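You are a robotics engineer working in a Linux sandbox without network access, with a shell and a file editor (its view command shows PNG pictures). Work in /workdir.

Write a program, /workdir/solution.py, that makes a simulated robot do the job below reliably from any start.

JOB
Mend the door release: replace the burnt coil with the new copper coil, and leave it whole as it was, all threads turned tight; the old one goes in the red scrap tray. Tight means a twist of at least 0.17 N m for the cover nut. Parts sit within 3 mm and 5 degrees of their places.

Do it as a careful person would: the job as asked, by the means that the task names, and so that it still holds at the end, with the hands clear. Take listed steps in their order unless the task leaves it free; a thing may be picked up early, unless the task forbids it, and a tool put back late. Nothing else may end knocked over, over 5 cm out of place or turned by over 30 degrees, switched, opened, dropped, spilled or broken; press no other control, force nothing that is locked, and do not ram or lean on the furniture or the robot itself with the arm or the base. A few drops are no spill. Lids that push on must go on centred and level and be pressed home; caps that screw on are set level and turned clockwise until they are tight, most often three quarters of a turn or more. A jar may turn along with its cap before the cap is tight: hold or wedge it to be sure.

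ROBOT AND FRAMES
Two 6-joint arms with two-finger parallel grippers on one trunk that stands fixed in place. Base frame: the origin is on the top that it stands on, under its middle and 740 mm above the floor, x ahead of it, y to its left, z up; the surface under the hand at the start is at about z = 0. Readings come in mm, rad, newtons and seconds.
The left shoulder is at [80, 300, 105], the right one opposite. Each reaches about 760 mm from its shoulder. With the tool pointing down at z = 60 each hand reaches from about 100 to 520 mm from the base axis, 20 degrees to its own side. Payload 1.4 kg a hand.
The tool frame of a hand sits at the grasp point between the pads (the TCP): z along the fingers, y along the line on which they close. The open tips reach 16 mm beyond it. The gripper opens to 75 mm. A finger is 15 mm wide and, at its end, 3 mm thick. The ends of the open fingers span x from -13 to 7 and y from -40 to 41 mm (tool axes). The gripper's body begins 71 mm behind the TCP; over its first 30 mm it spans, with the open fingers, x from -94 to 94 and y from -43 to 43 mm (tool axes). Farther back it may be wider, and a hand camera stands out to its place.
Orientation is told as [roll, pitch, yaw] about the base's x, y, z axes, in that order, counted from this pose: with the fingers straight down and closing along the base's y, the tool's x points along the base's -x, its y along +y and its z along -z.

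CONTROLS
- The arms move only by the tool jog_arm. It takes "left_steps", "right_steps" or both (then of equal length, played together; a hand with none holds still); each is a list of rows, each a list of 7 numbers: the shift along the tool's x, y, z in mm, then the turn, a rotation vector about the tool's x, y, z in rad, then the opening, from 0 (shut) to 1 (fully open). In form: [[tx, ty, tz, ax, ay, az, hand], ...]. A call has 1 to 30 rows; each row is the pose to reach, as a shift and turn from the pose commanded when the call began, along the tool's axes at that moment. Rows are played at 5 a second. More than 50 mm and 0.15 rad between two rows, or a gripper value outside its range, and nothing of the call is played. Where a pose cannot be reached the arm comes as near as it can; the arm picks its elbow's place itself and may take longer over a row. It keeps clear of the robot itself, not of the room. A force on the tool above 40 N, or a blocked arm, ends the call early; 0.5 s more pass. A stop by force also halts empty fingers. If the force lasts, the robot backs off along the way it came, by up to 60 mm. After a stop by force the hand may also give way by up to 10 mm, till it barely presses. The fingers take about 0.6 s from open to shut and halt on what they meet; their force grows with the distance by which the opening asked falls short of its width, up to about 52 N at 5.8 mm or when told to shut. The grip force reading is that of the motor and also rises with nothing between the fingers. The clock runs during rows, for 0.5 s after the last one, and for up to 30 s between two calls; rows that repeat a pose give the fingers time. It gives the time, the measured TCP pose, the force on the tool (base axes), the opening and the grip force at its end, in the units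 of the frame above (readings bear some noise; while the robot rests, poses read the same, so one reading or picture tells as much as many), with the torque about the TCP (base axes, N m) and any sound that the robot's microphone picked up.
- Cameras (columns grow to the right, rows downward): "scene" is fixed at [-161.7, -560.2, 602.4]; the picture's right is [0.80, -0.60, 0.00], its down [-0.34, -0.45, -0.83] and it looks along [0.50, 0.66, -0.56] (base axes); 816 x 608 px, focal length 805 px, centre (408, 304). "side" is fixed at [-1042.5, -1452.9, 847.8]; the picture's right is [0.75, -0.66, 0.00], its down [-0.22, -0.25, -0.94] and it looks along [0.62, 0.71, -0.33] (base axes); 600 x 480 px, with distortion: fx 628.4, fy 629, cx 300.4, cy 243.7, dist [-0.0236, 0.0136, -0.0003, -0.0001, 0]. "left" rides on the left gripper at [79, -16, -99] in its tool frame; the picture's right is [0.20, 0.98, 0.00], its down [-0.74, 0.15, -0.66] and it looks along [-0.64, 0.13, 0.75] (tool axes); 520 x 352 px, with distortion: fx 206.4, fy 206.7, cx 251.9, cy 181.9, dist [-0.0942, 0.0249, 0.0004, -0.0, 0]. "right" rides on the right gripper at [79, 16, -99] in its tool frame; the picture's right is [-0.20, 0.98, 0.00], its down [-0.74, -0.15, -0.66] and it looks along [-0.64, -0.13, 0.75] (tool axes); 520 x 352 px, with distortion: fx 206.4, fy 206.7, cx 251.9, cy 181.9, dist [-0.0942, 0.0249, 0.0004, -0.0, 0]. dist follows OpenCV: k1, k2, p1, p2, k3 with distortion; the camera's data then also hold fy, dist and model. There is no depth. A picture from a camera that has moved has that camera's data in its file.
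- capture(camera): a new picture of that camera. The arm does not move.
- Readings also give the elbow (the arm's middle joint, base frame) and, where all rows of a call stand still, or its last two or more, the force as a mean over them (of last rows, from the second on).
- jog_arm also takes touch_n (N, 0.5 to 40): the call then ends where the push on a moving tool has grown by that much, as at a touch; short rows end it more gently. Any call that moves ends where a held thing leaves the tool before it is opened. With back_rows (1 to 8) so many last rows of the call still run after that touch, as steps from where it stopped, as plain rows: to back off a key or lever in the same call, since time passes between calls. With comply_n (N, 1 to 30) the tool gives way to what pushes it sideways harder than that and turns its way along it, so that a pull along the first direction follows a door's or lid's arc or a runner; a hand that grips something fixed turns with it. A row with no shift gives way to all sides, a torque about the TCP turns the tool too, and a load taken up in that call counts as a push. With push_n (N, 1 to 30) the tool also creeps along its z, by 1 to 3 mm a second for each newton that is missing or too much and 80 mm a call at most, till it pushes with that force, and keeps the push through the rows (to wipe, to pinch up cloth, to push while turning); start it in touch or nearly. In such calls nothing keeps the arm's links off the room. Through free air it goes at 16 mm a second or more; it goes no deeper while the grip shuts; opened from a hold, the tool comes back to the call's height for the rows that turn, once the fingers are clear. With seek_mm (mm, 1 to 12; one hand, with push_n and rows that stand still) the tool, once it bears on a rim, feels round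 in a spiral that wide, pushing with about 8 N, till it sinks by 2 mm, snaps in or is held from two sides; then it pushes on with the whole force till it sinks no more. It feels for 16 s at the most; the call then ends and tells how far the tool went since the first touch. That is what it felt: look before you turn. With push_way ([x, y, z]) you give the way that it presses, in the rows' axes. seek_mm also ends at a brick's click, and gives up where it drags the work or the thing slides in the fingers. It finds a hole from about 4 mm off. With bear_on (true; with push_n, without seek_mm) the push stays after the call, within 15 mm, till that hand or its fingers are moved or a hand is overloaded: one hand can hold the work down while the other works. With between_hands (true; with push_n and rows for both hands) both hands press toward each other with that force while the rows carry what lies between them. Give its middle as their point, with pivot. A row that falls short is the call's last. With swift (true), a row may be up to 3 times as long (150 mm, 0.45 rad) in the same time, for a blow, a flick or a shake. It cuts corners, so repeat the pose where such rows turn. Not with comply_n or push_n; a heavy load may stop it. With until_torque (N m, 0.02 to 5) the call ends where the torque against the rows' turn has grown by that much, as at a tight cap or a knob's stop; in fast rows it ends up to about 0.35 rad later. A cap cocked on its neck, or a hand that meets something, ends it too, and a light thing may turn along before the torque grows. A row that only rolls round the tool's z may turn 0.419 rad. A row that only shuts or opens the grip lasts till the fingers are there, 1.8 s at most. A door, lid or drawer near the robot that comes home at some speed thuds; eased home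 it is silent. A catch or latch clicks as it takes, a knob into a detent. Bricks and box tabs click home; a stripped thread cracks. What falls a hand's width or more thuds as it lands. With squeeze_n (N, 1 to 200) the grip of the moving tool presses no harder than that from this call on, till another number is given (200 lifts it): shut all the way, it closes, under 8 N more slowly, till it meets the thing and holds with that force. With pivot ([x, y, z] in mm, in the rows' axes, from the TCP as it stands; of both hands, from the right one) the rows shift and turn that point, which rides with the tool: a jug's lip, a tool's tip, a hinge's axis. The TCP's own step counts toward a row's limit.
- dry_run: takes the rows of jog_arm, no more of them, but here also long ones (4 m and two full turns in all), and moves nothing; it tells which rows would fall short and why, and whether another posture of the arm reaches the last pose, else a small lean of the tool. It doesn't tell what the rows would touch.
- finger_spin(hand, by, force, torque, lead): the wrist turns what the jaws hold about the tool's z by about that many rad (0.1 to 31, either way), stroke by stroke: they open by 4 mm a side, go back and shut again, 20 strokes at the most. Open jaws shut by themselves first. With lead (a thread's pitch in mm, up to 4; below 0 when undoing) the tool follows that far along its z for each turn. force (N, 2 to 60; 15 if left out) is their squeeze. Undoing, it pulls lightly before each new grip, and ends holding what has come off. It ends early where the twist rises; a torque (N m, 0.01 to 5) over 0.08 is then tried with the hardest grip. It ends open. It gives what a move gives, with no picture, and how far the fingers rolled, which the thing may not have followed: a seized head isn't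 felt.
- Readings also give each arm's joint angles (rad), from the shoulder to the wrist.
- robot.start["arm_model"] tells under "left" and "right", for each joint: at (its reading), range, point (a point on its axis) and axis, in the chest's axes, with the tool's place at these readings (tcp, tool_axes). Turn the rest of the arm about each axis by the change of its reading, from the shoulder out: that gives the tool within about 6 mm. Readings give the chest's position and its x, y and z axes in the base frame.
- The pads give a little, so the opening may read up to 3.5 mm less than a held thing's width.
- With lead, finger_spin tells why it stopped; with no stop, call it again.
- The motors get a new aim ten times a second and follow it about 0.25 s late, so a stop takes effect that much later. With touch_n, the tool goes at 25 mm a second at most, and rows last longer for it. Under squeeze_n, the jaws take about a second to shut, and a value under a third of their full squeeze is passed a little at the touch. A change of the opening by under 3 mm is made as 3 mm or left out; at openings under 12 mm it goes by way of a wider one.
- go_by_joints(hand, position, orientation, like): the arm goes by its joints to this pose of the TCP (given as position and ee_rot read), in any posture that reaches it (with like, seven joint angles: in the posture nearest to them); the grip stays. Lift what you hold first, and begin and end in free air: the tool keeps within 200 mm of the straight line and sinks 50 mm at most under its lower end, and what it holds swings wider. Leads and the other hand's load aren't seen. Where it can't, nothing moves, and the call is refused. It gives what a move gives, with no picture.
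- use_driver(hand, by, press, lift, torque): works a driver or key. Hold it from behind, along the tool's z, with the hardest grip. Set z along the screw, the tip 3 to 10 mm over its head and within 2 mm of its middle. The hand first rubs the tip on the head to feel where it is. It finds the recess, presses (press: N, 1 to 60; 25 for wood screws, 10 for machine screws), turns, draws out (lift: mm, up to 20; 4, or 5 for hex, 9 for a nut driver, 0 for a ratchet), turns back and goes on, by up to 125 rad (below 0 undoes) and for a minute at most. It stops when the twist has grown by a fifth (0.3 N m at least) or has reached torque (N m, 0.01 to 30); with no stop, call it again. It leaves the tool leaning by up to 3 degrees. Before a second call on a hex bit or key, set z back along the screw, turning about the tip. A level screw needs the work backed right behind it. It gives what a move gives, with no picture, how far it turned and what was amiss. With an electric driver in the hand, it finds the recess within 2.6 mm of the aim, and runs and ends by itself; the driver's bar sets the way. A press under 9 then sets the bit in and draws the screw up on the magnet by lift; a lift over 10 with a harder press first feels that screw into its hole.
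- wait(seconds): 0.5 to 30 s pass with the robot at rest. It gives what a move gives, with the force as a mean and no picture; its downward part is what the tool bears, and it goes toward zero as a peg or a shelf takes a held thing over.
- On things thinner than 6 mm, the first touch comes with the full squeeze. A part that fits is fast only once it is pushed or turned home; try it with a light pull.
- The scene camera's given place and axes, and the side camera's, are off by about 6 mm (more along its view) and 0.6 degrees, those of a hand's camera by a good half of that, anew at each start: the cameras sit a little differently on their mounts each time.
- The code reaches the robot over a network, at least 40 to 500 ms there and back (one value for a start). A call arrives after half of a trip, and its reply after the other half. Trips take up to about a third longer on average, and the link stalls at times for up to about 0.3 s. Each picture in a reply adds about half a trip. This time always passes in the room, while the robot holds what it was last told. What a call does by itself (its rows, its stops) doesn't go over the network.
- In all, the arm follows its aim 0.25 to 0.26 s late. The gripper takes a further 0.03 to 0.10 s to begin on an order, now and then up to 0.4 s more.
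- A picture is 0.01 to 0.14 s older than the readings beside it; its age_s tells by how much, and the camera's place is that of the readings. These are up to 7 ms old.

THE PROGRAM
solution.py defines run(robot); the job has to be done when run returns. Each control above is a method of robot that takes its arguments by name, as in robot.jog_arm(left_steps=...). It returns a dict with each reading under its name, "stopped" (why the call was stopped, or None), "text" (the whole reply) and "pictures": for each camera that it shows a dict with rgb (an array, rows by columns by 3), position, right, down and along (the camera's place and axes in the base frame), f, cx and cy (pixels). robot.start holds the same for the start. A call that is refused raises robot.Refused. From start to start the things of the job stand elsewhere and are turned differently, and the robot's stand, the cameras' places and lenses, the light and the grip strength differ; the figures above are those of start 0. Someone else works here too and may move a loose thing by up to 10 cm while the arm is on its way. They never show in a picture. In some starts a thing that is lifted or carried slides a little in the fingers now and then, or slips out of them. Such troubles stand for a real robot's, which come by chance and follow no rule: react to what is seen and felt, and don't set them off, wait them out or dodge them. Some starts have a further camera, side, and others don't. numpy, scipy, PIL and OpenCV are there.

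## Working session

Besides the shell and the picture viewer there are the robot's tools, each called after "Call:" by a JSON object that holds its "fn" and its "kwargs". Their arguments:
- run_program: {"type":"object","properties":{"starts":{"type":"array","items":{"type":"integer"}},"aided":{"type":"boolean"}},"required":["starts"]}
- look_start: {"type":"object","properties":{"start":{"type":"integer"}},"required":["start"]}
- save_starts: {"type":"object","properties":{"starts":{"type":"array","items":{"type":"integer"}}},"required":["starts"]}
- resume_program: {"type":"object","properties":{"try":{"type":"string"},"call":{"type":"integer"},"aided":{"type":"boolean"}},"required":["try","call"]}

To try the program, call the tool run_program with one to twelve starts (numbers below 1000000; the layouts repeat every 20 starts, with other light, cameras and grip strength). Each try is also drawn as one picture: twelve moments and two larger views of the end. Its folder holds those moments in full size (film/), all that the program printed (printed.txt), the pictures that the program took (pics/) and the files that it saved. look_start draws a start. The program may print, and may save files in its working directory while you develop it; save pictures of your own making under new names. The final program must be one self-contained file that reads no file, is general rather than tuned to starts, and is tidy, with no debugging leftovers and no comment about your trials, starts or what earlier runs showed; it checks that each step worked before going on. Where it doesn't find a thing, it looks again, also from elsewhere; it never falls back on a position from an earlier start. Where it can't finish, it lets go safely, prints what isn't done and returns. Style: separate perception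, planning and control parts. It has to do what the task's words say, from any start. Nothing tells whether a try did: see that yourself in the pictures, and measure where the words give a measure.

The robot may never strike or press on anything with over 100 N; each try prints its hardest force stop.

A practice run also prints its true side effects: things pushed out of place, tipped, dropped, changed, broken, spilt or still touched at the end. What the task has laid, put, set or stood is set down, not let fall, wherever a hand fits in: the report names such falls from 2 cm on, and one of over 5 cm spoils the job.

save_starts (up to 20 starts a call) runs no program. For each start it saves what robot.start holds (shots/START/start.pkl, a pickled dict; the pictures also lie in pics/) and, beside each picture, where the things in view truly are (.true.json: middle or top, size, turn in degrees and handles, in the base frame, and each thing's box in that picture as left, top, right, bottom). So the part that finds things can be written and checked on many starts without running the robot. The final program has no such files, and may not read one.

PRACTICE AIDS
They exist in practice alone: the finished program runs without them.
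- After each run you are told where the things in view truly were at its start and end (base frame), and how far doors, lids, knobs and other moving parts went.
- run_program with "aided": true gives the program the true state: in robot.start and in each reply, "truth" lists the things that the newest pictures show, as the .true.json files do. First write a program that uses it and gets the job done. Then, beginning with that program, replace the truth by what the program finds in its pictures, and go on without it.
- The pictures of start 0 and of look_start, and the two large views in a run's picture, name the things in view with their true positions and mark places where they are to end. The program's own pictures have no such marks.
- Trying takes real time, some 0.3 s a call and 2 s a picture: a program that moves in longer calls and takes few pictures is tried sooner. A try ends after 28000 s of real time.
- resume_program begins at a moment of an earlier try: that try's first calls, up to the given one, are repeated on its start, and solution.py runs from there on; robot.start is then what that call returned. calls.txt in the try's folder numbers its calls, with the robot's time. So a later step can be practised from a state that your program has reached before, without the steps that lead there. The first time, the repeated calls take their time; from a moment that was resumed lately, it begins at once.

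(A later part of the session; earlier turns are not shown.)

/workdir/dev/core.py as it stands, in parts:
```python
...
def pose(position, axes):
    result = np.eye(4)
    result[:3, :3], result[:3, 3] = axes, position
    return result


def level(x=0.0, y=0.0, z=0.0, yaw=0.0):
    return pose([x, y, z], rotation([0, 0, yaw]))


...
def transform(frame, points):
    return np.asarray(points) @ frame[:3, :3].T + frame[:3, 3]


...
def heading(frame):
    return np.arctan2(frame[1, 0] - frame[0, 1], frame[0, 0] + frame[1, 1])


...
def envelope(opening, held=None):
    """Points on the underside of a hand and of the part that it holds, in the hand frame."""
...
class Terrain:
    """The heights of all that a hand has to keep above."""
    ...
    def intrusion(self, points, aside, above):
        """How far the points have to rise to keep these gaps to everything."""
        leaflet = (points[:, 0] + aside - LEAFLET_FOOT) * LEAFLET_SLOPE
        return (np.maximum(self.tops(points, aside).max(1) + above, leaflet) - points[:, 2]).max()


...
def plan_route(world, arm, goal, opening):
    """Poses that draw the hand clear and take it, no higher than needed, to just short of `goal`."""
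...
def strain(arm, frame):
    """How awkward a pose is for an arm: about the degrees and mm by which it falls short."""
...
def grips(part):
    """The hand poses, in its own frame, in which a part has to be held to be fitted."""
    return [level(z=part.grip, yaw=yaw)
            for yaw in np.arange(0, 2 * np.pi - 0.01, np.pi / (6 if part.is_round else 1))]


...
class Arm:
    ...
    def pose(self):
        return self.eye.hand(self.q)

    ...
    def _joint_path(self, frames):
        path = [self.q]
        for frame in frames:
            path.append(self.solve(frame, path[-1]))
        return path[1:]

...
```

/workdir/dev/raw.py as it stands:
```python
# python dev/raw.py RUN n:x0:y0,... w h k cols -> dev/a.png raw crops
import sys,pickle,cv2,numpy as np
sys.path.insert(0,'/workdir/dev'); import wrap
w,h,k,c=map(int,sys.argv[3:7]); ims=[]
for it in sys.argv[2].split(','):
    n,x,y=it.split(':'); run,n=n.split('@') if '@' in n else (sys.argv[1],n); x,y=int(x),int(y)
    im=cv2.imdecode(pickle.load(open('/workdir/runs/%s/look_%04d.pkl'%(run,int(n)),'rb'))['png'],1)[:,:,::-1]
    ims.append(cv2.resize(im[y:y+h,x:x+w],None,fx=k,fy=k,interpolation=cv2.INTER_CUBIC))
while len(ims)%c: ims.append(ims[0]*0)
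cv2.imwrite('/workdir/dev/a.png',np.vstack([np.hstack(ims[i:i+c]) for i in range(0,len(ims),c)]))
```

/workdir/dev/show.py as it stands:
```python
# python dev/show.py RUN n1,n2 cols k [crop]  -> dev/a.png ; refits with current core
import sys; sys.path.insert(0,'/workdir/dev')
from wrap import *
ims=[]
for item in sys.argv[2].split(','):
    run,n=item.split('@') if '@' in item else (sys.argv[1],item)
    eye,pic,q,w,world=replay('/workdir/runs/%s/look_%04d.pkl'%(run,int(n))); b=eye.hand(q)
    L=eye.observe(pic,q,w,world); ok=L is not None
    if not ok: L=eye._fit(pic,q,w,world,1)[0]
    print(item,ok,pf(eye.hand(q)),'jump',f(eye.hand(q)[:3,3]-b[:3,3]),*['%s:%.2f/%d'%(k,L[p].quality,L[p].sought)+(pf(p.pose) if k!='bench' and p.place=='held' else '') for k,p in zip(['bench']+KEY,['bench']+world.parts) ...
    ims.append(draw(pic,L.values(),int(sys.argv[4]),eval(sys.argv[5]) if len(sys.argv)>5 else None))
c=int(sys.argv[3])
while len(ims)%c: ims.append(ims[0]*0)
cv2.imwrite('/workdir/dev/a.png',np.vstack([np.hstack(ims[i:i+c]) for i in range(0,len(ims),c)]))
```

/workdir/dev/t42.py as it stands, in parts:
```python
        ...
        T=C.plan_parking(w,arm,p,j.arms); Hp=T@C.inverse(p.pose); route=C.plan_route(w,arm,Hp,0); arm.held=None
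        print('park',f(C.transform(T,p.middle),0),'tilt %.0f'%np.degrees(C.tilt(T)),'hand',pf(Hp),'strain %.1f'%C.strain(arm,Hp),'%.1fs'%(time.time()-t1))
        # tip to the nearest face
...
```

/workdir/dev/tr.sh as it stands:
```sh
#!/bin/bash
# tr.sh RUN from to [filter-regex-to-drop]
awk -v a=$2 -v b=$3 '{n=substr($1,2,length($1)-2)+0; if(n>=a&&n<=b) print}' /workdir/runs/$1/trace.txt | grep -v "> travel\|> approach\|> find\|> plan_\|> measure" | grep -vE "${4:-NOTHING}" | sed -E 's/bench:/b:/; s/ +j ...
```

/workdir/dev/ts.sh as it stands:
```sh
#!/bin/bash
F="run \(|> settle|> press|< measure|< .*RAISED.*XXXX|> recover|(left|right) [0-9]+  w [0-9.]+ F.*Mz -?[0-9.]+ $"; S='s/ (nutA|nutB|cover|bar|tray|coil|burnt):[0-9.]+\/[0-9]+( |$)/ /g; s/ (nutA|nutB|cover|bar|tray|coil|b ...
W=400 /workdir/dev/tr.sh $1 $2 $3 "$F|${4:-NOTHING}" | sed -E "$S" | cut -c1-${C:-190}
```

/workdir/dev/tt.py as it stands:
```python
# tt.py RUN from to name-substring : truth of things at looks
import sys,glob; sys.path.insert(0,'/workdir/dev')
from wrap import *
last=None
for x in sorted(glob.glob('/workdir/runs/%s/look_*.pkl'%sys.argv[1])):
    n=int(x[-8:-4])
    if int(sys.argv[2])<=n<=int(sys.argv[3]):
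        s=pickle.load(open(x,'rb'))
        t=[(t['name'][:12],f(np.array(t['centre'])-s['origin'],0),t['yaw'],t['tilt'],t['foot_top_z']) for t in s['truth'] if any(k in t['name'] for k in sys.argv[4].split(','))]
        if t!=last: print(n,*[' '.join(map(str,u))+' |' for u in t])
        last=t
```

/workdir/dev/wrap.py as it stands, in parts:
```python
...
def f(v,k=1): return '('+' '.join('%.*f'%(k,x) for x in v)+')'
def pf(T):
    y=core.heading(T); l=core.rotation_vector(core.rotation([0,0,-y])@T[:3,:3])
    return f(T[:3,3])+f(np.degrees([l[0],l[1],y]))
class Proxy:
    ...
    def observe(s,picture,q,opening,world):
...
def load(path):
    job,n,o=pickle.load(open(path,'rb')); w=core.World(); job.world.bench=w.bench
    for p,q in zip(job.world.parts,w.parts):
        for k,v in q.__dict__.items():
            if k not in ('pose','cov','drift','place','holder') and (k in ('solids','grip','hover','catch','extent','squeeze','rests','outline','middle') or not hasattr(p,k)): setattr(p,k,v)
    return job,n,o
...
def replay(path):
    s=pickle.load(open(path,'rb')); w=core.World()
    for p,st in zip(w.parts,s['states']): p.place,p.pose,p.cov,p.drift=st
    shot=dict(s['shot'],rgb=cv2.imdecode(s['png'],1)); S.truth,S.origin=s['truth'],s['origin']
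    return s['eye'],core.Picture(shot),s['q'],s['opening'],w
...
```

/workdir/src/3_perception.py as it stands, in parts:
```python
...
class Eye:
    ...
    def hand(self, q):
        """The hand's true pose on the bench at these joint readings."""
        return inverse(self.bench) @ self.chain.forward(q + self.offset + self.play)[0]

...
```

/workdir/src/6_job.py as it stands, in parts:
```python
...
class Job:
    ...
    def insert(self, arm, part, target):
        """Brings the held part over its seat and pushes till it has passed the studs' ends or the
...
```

View /workdir/dev/a.png

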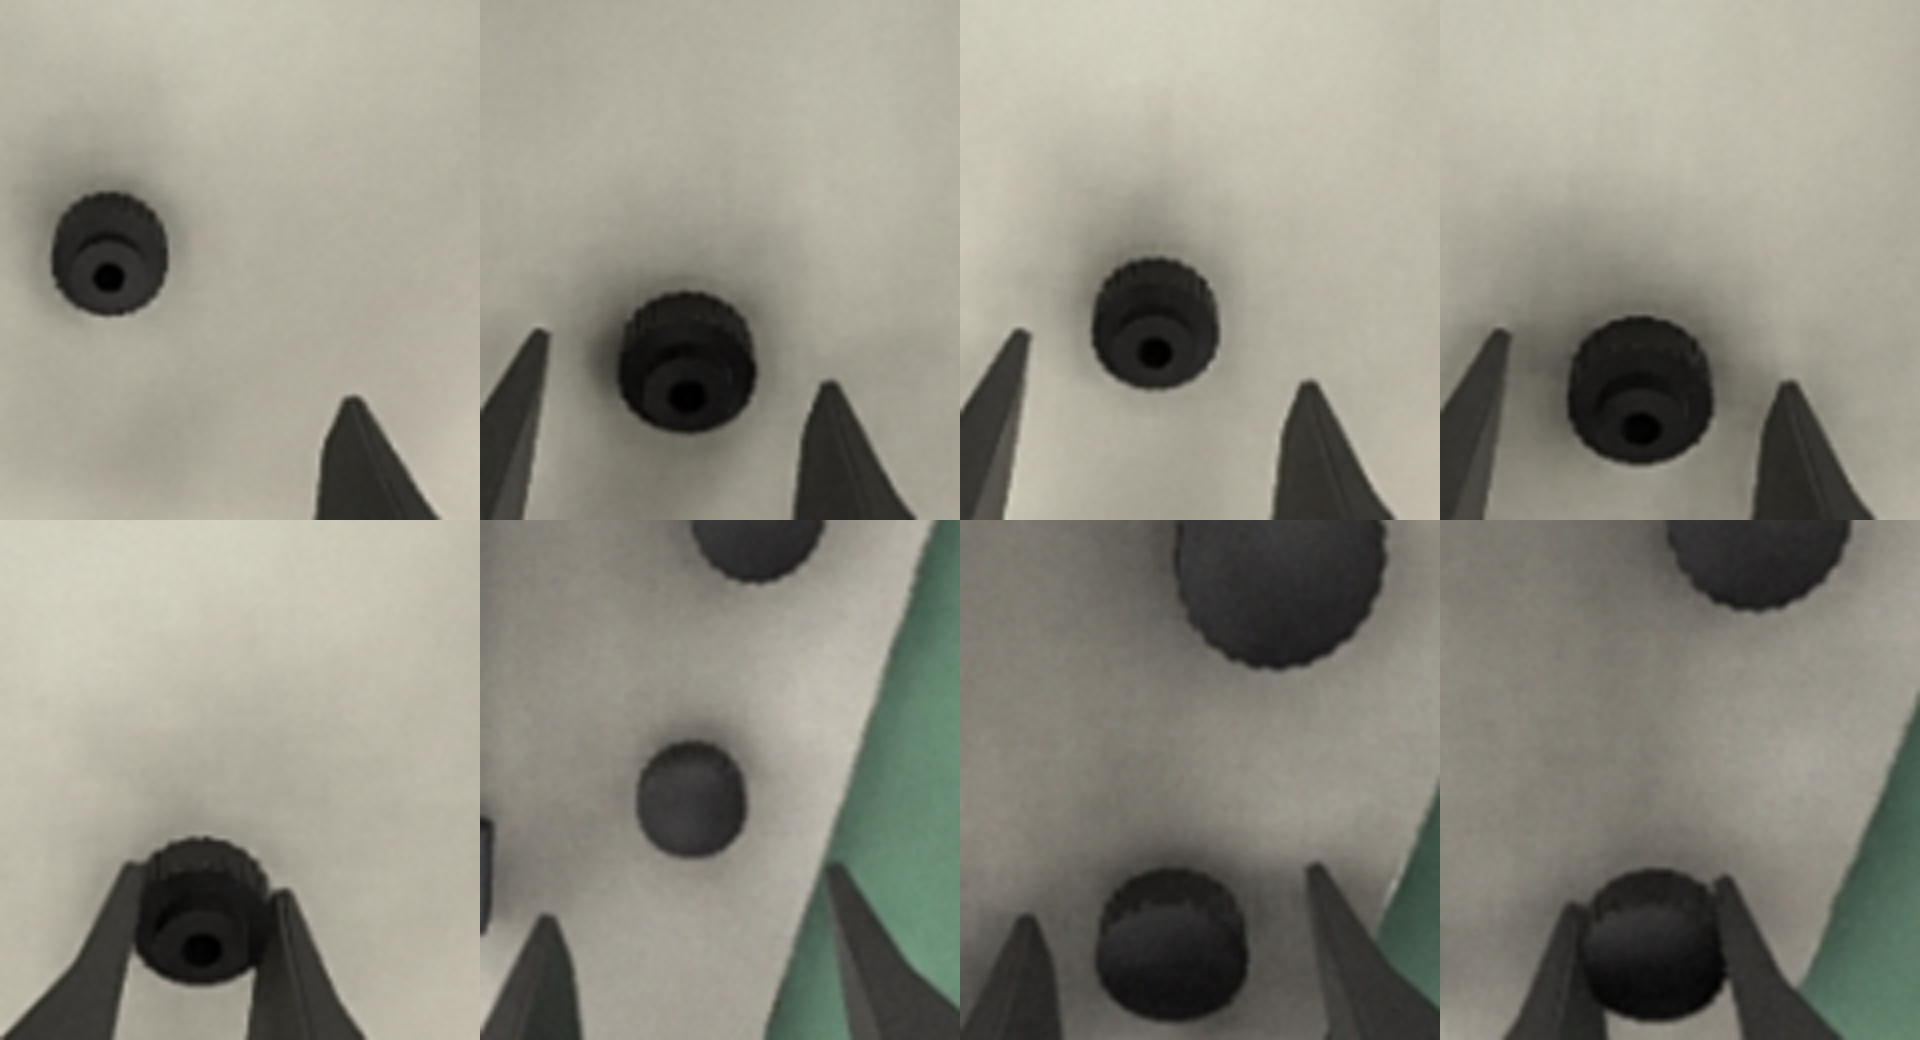

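```bash
cd /workdir; export OMP_NUM_THREADS=1; C=230 dev/ts.sh 025_start46 226 270 "right [0-9]+  w" | head -60; python3 dev/tt.py 025_start46 226 330 burnt; python3 dev/show.py 025_start46 236,238,240,242,244,246,248 4 1 2>&1 | tail -1; ls runs/025_start46/look_02[34]*
```

```text
[226] look (-66.8 55.3 46.9)(0.6 -0.0 -90.3)  b:0.71/139 
[226] CHECKPOINT step 8 call 226
[226] STEP 8 put the burnt coil in the scrap tray
[226] < plan_pick <0.50 right (0.0 0.0 28.0)(0.0 0.0 180.0) 46.91>
[226] > pick  burnt right (0.0 0.0 28.0)(0.0 0.0 180.0) 46.91
[226] > rest  left
[227] left 20  w 75.0 F [-6.8, -1.7, -5.1] Mz -0.09 
[228] right 23  w 46.6 F [-5.8, -8.5, -2.7] Mz -0.09 
[229] look (-1.5 -3.1 50.4)(0.9 0.2 90.1)  b:0.80/163 burnt:0.42/92
[230] right 9  w 46.6 F [-0.5, 0.7, 3.2] Mz -0.1 
[231] look (-0.6 1.3 50.1)(-0.3 -0.2 89.7)  b:0.81/166 bar:0.96/66 
[232] right 4 {'squeeze_n': 28} w 25.6 F [0.9, 1.0, 0.1] Mz -0.02 
[232] INJECT drop burnt coil at (-0.4 -0.2 65.0)(0.4 0.0 -90.3)
[233] right 11  w 0.0 F [-0.9, -1.3, -4.1] Mz 0.03 
[233] < travel RAISED the burnt coil slipped out of the right hand
[233] < pick RAISED the burnt coil slipped out of the right hand
[234] right 4  w 21.0 F [-3.5, -4.3, -2.7] Mz -0.03 
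[235] right 6  w 21.0 F [-2.1, -3.1, -1.4] Mz 0.01 
[236] right 25  w 75.0 F [8.9, 8.6, 4.1] Mz 0.08 
[237] look (1.1 2.6 133.3)(0.7 0.1 -45.7)  b:0.78/415 bar:0.39/73 tray:0.65/5err(-0.5 -1.5 -0.8)
[237] > seek_fallen  right  burnt 
[237] > locate  burnt 
[237] < locate ev63 q0.51 (-46.6 -12.3 52.7)up(-0.98 0.16 -0.08)
[237] > rest  right
[238] right 21  w 75.0 F [5.3, 0.5, 2.3] Mz -0.09 
[239] left 20  w 75.0 F [-7.7, 7.8, -4.1] Mz -0.07 
[240] look (-50.5 0.6 111.2)(-0.2 0.2 11.7)  b:0.90/381 burnt:0.44/109err(0.8 13.0 29.6)tilt180 coil:0.76/62err(-0.2 1.9 -0.4) tray:0.67/63err(-0.0 -1.5 -0.8)
[240] > locate  burnt  
[240] < locate ev81 q0.43 (-47.6 -21.3 30.7)up(-0.51 -0.08 -0.86)
[240] > rest  left
[241] left 20  w 75.0 F [-0.4, -0.7, -4.7] Mz 0.11 
[242] right 21  w 75.0 F [-9.0, -10.2, -6.2] Mz 0.1 
[243] look (-31.1 0.2 139.6)(2.0 -1.3 -0.4)  b:0.84/384 bar:0.83/116 coil:0.66/35err(-0.2 2.1 -0.4) tray:0.92/195err(0.2 -1.8 -0.8)
[243] > seek_fallen  right  burnt 
[243] > locate  burnt 
[243] < locate ev85 q0.68 (-55.1 -18.9 57.1)up(-0.93 -0.37 0.03)
[244] right 14  w 75.0 F [7.6, 6.6, 2.7] Mz 0.09 
[245] look (-54.1 -6.5 116.2)(-0.1 -0.3 -57.7)  b:0.79/372 bar:0.67/93 burnt:0.35/112err(-5.3 6.6 35.5)tilt180
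[245] > locate  burnt  
[245] < locate ev142 q0.55 (-64.2 -6.6 30.1)up(-0.99 -0.08 0.08)
[245] < plan_pick <13.09 right (-13.0 -1.0 13.6)(-90.0 -0.0 94.6) 48.16>
[245] > pick  burnt right (-13.0 -1.0 13.6)(-90.0 -0.0 94.6) 48.16
[246] right 24  w 48.3 F [6.6, 9.7, 2.1] Mz -0.06 
[247] right 4  w 48.3 F [5.4, 9.5, 2.8] Mz -0.09 
[248] look (-56.7 -7.3 89.2)(-4.0 0.4 100.1)  b:0.83/293 burnt:0.23/78err(-0.9 7.8 9.1)tilt180
[248] < pick RAISED the burnt coil is not where it was
[249] right 6  w 48.3 F [1.7, 1.8, 1.1] Mz 0.0 
[250] right 20  w 75.0 F [8.0, 9.8, 4.5] Mz 0.11 
[251] look (-52.1 -2.3 133.7)(0.1 -0.2 0.1)  b:0.84/401 bar:0.89/110 coil:0.45/12err(-0.1 2.2 -0.4) tray:0.91/194err(0.3 -2.0 -0.8)
[251] > seek_fallen  right  burnt 
[251] > locate  burnt 
[251] < locate ev73 q0.64 (-52.7 6.0 27.6)up(-0.99 0.17 0.01)
[252] right 14  w 75.0 F [6.5, 9.2, 3.0] Mz -0.12 
[253] look (-48.5 -10.0 102.8)(-0.1 0.3 56.9)  b:0.79/350 bar:0.78/65 burnt:0.43/108err(-0.6 4.6 5.7)tilt180
[253] > locate  burnt  
[253] < locate ev136 q0.59 (-49.2 -22.9 30.1)up(-0.96 -0.17 0.22)
[253] < plan_pick <9.85 left (-8.9 0.0 23.1)(-0.0 42.9 180.0) 46.91>
[253] > pick  burnt left (-8.9 0.0 23.1)(-0.0 42.9 180.0) 46.91
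[253] > rest  right
[254] right 21  w 75.0 F [-3.8, 1.4, -3.9] Mz -0.09 
226 burnt coil (-1 0 34) -90.0 0 [20.0, 48.0] |
237 burnt coil (-50 -12 22) -80.0 180 [8.0, 36.0] |
FileNotFoundError: [Errno 2] No such file or directory: '/workdir/runs/025_start46/look_0236.pkl'
runs/025_start46/look_0231.pkl
runs/025_start46/look_0237.pkl
runs/025_start46/look_0240.pkl
runs/025_start46/look_0243.pkl
runs/025_start46/look_0245.pkl
runs/025_start46/look_0248.pkl
```

```bash
cd /workdir; export OMP_NUM_THREADS=1; python3 dev/raw.py 025_start46 229:170:30,237:170:0,240:170:30,243:170:30,245:170:30,248:170:30,253:170:30,025_start53@251:170:30 180 160 3 4
```

```text
(no output)
```

View /workdir/dev/a.png

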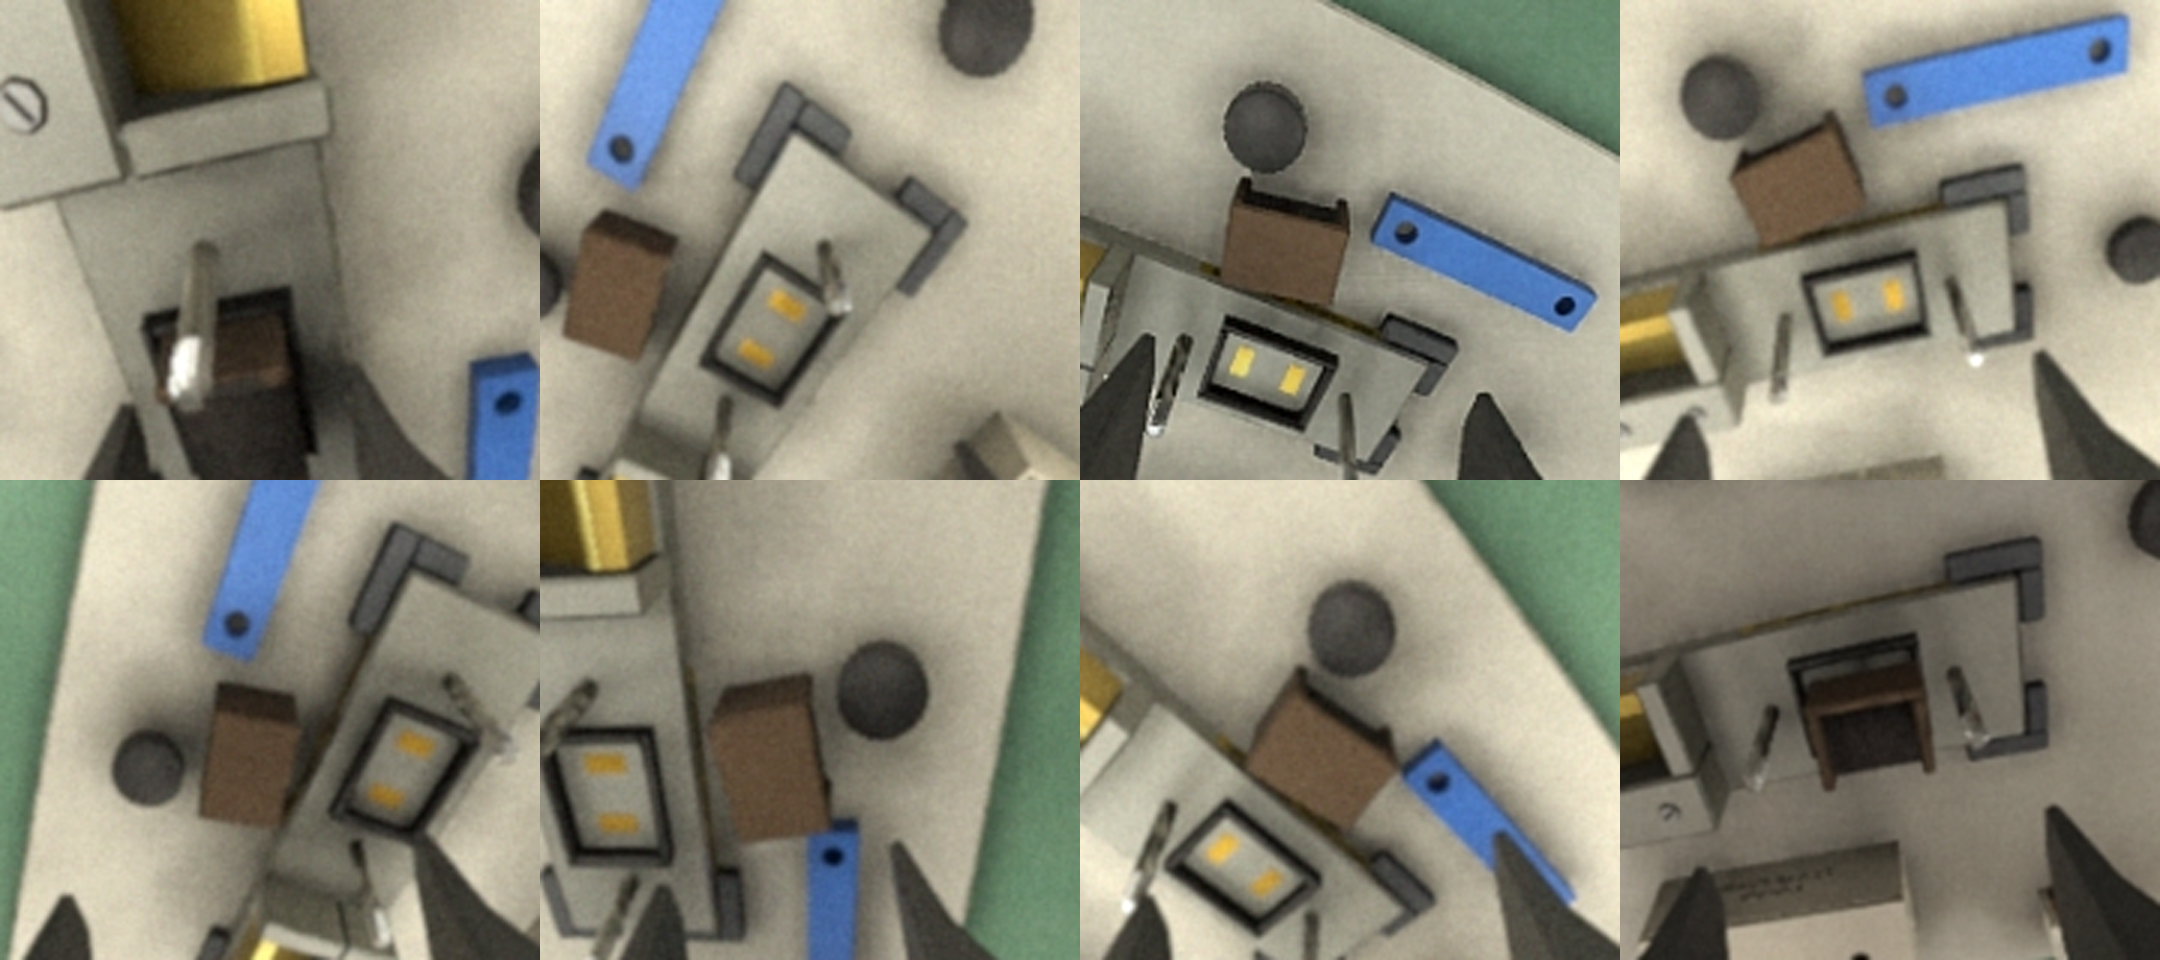

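```bash
cd /workdir; export OMP_NUM_THREADS=1; C=250 dev/ts.sh 025_start44 349 368 "XXX" | head -40;  python3 dev/tt.py 025_start44 0 540 'repair board' | head; head -40 runs/025_start53/trace.txt | cut -c1-330
```

```text
[349] look (-0.6 1.9 90.5)(0.2 0.5 -90.1)  b:0.91/154 nutA:0.67/15err(-0.1 -0.6 -3.0)tilt180 
[349] CHECKPOINT step 12 call 349
[349] STEP 12 screw a cover nut on tight
[349] < plan_turning <left -2.77 1.33>
[349] > start_nut  left nutA -2.77
[349] < plan_pick <15.10 left (0.0 0.0 19.5)(0.0 0.0 -30.0) 44.70>
[349] < plan_pick <15.01 left (0.0 0.0 19.5)(0.0 0.0 -30.0) 44.70>
[349] > pick  nutA left (0.0 0.0 19.5)(0.0 0.0 -30.0) 44.70
[350] left 14  w 44.9 F [5.7, -4.8, 2.5] Mz -0.09 
[351] look (3.4 81.2 105.3)(2.7 -2.9 -29.4)  b:0.85/230 nutA:0.88/34err(-0.3 -0.6 -3.4)tilt180 tray:0.79/11err(0.5 -1.5 -0.8)
[352] left 14  w 44.7 F [-0.4, 2.5, 22.4] Mz 0.12 
[353] look (3.7 95.3 52.7)(3.3 -2.1 -29.2)  b:0.76/155 nutA:0.80/35err(-0.4 0.6 -3.6)tilt180 
[354] left 9  w 44.4 F [0.0, 4.4, 26.1] Mz 0.18 
[355] look (3.5 95.3 52.3)(3.0 -2.1 -29.0)  b:0.79/156 nutA:0.81/35err(-0.4 0.7 -3.7)tilt180 
[356] left 9  w 44.4 F [2.1, 4.0, 27.8] Mz 0.15 
[357] look (3.5 95.0 51.8)(2.8 -2.4 -28.8)  b:0.78/157 nutA:0.82/35err(-0.4 0.8 -3.7)tilt180 
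[358] left 9  w 44.4 F [1.2, 5.9, 32.1] Mz 0.15 
[359] look (3.5 94.9 51.5)(2.2 -2.4 -28.9)  b:0.79/158 nutA:0.81/35err(-0.4 0.9 -3.8)tilt180 
[360] left 9  w 44.4 F [2.7, 5.3, 31.6] Mz 0.19 
[361] look (3.4 94.7 51.6)(2.3 -2.1 -28.9)  b:0.80/157 nutA:0.82/35err(-0.3 1.0 -3.8)tilt180 
[362] left 9  w 44.4 F [-0.1, 5.2, 30.6] Mz 0.17 
[363] look (3.1 94.4 51.1)(1.6 -2.0 -28.5)  b:0.82/160 nutA:0.81/35err(-0.3 1.0 -3.8)tilt180 cover:0.87/56err(0.0 1.5 0.0)
[364] left 9  w 44.1 F [1.4, 6.7, 25.7] Mz 0.36 
[365] look (2.3 102.9 40.2)(3.1 -0.7 -27.9)  b:0.76/117 nutA:0.77/23err(-0.3 1.0 -3.8)tilt180 cover:0.69/43err(0.0 3.5 0.0)
[366] left 9  w 44.1 F [2.9, 6.6, 24.2] Mz 0.27 
[367] look (2.6 103.0 40.0)(3.2 -0.7 -28.1)  b:0.77/115 nutA:0.78/23err(-0.3 0.9 -3.8)tilt180 cover:0.68/43err(-0.0 3.5 0.0)
[367] < settle RAISED the left hand does not settle at the cover nut
[367] < pick RAISED the left hand does not settle at the cover nut
[367] < start_nut RAISED the left hand does not settle at the cover nut
[368] left 10  w 44.9 F [0.3, 1.3, -3.7] Mz -0.05 
[368] < plan_turning <left -2.77 1.33>
[368] > start_nut  left nutA -2.77
[368] < plan_pick <15.10 left (0.0 0.0 19.5)(0.0 0.0 -30.0) 44.70>
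[368] < plan_pick <15.01 left (0.0 0.0 19.5)(0.0 0.0 -30.0) 44.70>
[368] > pick  nutA left (0.0 0.0 19.5)(0.0 0.0 -30.0) 44.70
3 repair board (20 -10 8) -90.0 0 [0.0, 16.0] |
391 repair board (20 -11 8) -90.0 0 [0.0, 16.0] |
452 repair board (20 -12 8) -90.0 0 [0.0, 16.0] |
511 repair board (20 -13 8) -90.0 0 [0.0, 16.0] |
[0] WALL 23:26:26
[0] CHECKPOINT step 0 call 0
[0] STEP 0 find the release with the left hand
[0] > survey  left
[0] > rest  right
[0] > travel  right (270.0 -330.0 150.0)(0.0 0.0 0.0) 75.00
[1]     jog_arm right 9  t 2.5 w 75.0 F [5.4, 1.1, 3.2] Mz -0.08 
[1]     track right run (-130 -500 502 29 19 -133) err (3 -13 -2 6 -1 -4) lag (-10 -15 20 13 18 -13) mm (-1.5 0.9 3.1)
[1] > travel  left (265.0 30.0 165.0)(0.0 0.0 0.0) 75.00
[2]     jog_arm left 16  t 6.5 w 75.0 F [-4.8, 6.2, -3.9] Mz -0.07 
[2]     track left run (814 74 -197 117 -2 809) err (6 4 3 -4 -5 7) lag (-0 18 -24 23 -14 8) mm (-1.9 -2.6 -2.0)
[3] > calibrate   75.00
[3] < calibrate 1.00
[3] look (-72.0 116.6 162.4)(-1.0 -3.0 1.6) jump (1.2 1.1 -0.6) bench:0.84/307 nutA:0.86/24 nutB:0.90/34 cover:0.71/56 0.3s
[3] > spot  left  tray  inf
[3] > locate_upright  tray 
[3] > spot  left  coil  inf
[3] > locate_upright  coil 
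[3] < locate_upright ev21 q0.72 (112.7 77.7 8.0)up(0.00 0.00 1.00)
[3] > travel  left (0.0 0.0 125.0)(0.0 0.0 -103.7) 75.00
[4]     jog_arm left 20  t 23.3 w 75.0 F [-5.1, 8.9, -3.8] Mz 0.07 
[4]     track left run (198 510 -665 4 23 -1662) err (-2 -2 -4 6 3 -5) lag (7 23 -18 13 14 -12) mm (0.8 1.6 1.8)
[5] look (-6.2 2.4 124.7)(8.5 -6.9 -105.1) jump (-7.0 0.7 -2.0) bench:0.72/174 nutA:0.87/35 nutB:0.86/29 cover:0.88/67 coil:0.78/37 0.5s
[5] > travel  left (0.0 0.0 125.0)(0.0 0.0 -2.4) 75.00
[6]     jog_arm left 30  t 27.8 w 75.0 F [-2.5, 6.2, -2.7] Mz -0.04 ['left hand out of reach, approached as far as the arm can: row 15 (row 15: joint 4 at its end (1 is at the shoulder); short by 5.0 mm and 0.122 rad)']
[7]     go_by_joints left 0 {'hand': 'left', 'position': [339.3, -93.8, 128.6], 'orientation': [0.312, -0.15, -1.395], 'like': [1.068, 0.944, 0.0, 0.442, 1.51, 1.819, -0.333]} t 28.8 w 75.0 F [1.5, -3.1, 0.9] Mz 0.03 
[7] < travel RAISED the left arm fell short of a pose
[7] < survey RAISED the left arm fell short of a pose
[7] > recover 
[7] > travel  left (2.7 -3.8 132.6)(19.5 -9.3 -76.6)
[8]     jog_arm left 6  t 30.9 w 75.0 F [3.9, -9.2, 2.9] Mz 0.08 
[8]     track left run (1 -61 118 -75 1 -5) err (-1 12 1 7 -1 -2) lag (1 -40 17 -30 1 -14) mm (-0.6 1.4 -5.8)
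[8] > find  nutA
[8] > find  nutB
[8] > find  cover
[8] > find  bar
[8] > find  burnt
[8] > find  coil
[8] > survey  left
[8] > travel  left (265.0 30.0 165.0)(0.0 0.0 0.0) 75.00
```

```bash
cd /workdir; export OMP_NUM_THREADS=1; cat > dev/t43.py <<'E'
import sys; sys.path.insert(0,'/workdir/dev')
from wrap import *
C=core
job,n,o=load('/workdir/runs/025_start53/ck_00.pkl'); a=job.arms[0]
e,pic,q,op,w=replay('/workdir/runs/025_start53/look_0005.pkl'); e.observe(pic,q,op,w); a.eye=e; a.q=q; job.world=w
print(a.chain.low,a.chain.high,e.offset)
fr=C.plan_route(w,a,C.level(0,0,125,np.radians(-2.4)),75); P=a._joint_path(fr)
for F,qq in zip(fr,P): print(pf(F),f(qq,2),pf(e.hand(qq)))
job,n,o=load('/workdir/runs/025_start44/ck_12.pkl'); w=job.world; p=w.nuts[0]; print(pf(p.pose))
a=job.arms[0]
for g in C.grips(p):
    H=p.pose@g; T=C.Terrain(w,a,p)
    print('%.0f'%np.degrees(C.heading(H)),'strain %.1f'%C.strain(a,H),[['%.1f'%T.intrusion(C.transform(H,C.envelope(o)),s,1) for s in (10,4,0)] for o in (44.7,33.7)])
E
python3 dev/t43.py
```

```text
[-2.55 -1.51  0.55 -1.51  0.06 -2.03] [2.99 2.03 3.02 1.51 3.08 2.03] [ 0.01 -0.    0.   -0.01  0.03  0.02]
(-6.2 2.4 124.7)(8.5 -6.9 -105.1) (1.03 0.86 0.59 1.51 1.55 -0.83) (-6.2 2.4 124.7)(8.5 -6.9 -105.1)
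(-6.2 2.4 124.7)(8.5 -6.9 -105.1) (1.03 0.86 0.59 1.51 1.55 -0.83) (-6.2 2.4 124.7)(8.5 -6.9 -105.1)
(-6.2 2.4 124.7)(8.5 -6.9 -105.1) (1.03 0.86 0.59 1.51 1.55 -0.83) (-6.2 2.4 124.7)(8.5 -6.9 -105.1)
(-5.8 2.2 124.7)(7.9 -6.4 -98.3) (1.03 0.87 0.56 1.51 1.57 -0.72) (-5.8 2.3 124.7)(9.0 -7.6 -98.4)
(-5.3 2.1 124.8)(7.3 -5.9 -91.4) (1.02 0.88 0.55 1.51 1.59 -0.65) (-5.4 2.2 124.7)(9.3 -8.0 -94.3)
(-4.9 1.9 124.8)(6.8 -5.5 -84.6) (1.03 0.88 0.55 1.51 1.60 -0.65) (-5.3 2.5 124.7)(9.6 -7.7 -94.1)
(-4.5 1.8 124.8)(6.2 -5.0 -77.7) (1.03 0.88 0.55 1.51 1.60 -0.64) (-5.1 2.7 124.7)(10.0 -7.5 -93.9)
(-4.1 1.6 124.8)(5.6 -4.6 -70.9) (1.03 0.88 0.55 1.51 1.62 -0.64) (-4.9 2.9 124.7)(10.5 -7.1 -93.7)
(-3.7 1.4 124.8)(5.1 -4.1 -64.0) (1.04 0.88 0.55 1.51 1.64 -0.63) (-4.8 3.1 124.7)(11.2 -6.5 -93.4)
(-3.3 1.3 124.9)(4.5 -3.7 -57.2) (1.05 0.89 0.55 1.51 1.68 -0.61) (-4.6 3.3 124.7)(13.0 -5.2 -93.0)
(-2.9 1.1 124.9)(3.9 -3.2 -50.3) (1.11 0.91 0.55 1.51 1.88 -0.52) (-4.5 3.6 124.8)(21.8 0.1 -90.1)
(-2.5 1.0 124.9)(3.4 -2.7 -43.5) (0.95 0.87 0.55 1.46 1.59 0.16) (-1.7 0.7 125.3)(0.1 -15.4 -43.7)
(-2.1 0.8 124.9)(2.8 -2.3 -36.6) (0.95 0.87 0.55 1.51 1.71 0.69) (-3.0 2.0 124.8)(-0.9 -15.6 -12.0)
(-1.6 0.6 124.9)(2.3 -1.8 -29.8) (0.92 0.87 0.55 1.51 1.64 0.72) (-2.4 1.6 124.8)(-4.0 -13.0 -9.7)
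(-1.2 0.5 125.0)(1.7 -1.4 -22.9) (0.90 0.88 0.55 1.51 1.60 0.73) (-1.8 1.2 124.9)(-6.0 -11.2 -8.0)
(-0.8 0.3 125.0)(1.1 -0.9 -16.1) (0.89 0.88 0.55 1.51 1.56 0.75) (-1.2 0.8 124.9)(-7.4 -9.7 -6.4)
(-0.4 0.2 125.0)(0.6 -0.5 -9.2) (0.88 0.88 0.55 1.51 1.54 0.77) (-0.6 0.3 124.9)(-8.4 -8.6 -5.0)
(0.0 0.0 125.0)(0.0 0.0 -2.4) (0.87 0.88 0.55 1.51 1.52 0.79) (0.0 -0.1 125.0)(-9.3 -7.6 -3.6)
(5.3 86.6 5.0)(1.4 -3.2 0.8)
1 strain 0.1 [['55.5', '47.5', '31.7'], ['47.4', '31.6', '15.7']]
31 strain 0.1 [['54.7', '46.7', '30.7'], ['46.8', '22.7', '14.7']]
61 strain 0.2 [['29.7', '1.7', '1.7'], ['13.7', '1.5', '1.5']]
91 strain 5.9 [['2.1', '2.1', '2.1'], ['1.7', '1.7', '1.7']]
121 strain 31.6 [['40.3', '9.0', '2.0'], ['24.3', '1.7', '1.7']]
151 strain 47.0 [['55.7', '47.6', '31.9'], ['47.3', '31.6', '15.9']]
-179 strain 21.8 [['55.4', '47.9', '33.0'], ['47.8', '32.9', '16.9']]
-149 strain 0.2 [['54.7', '47.1', '39.6'], ['47.2', '39.7', '39.7']]
-119 strain 0.1 [['46.4', '38.8', '38.5'], ['46.4', '39.0', '38.7']]
-89 strain 0.1 [['40.7', '33.1', '24.7'], ['40.4', '32.8', '25.1']]
-59 strain 0.0 [['48.1', '40.2', '40.2'], ['47.7', '39.8', '39.8']]
-29 strain 0.0 [['55.7', '47.6', '39.4'], ['47.3', '39.2', '38.9']]
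```

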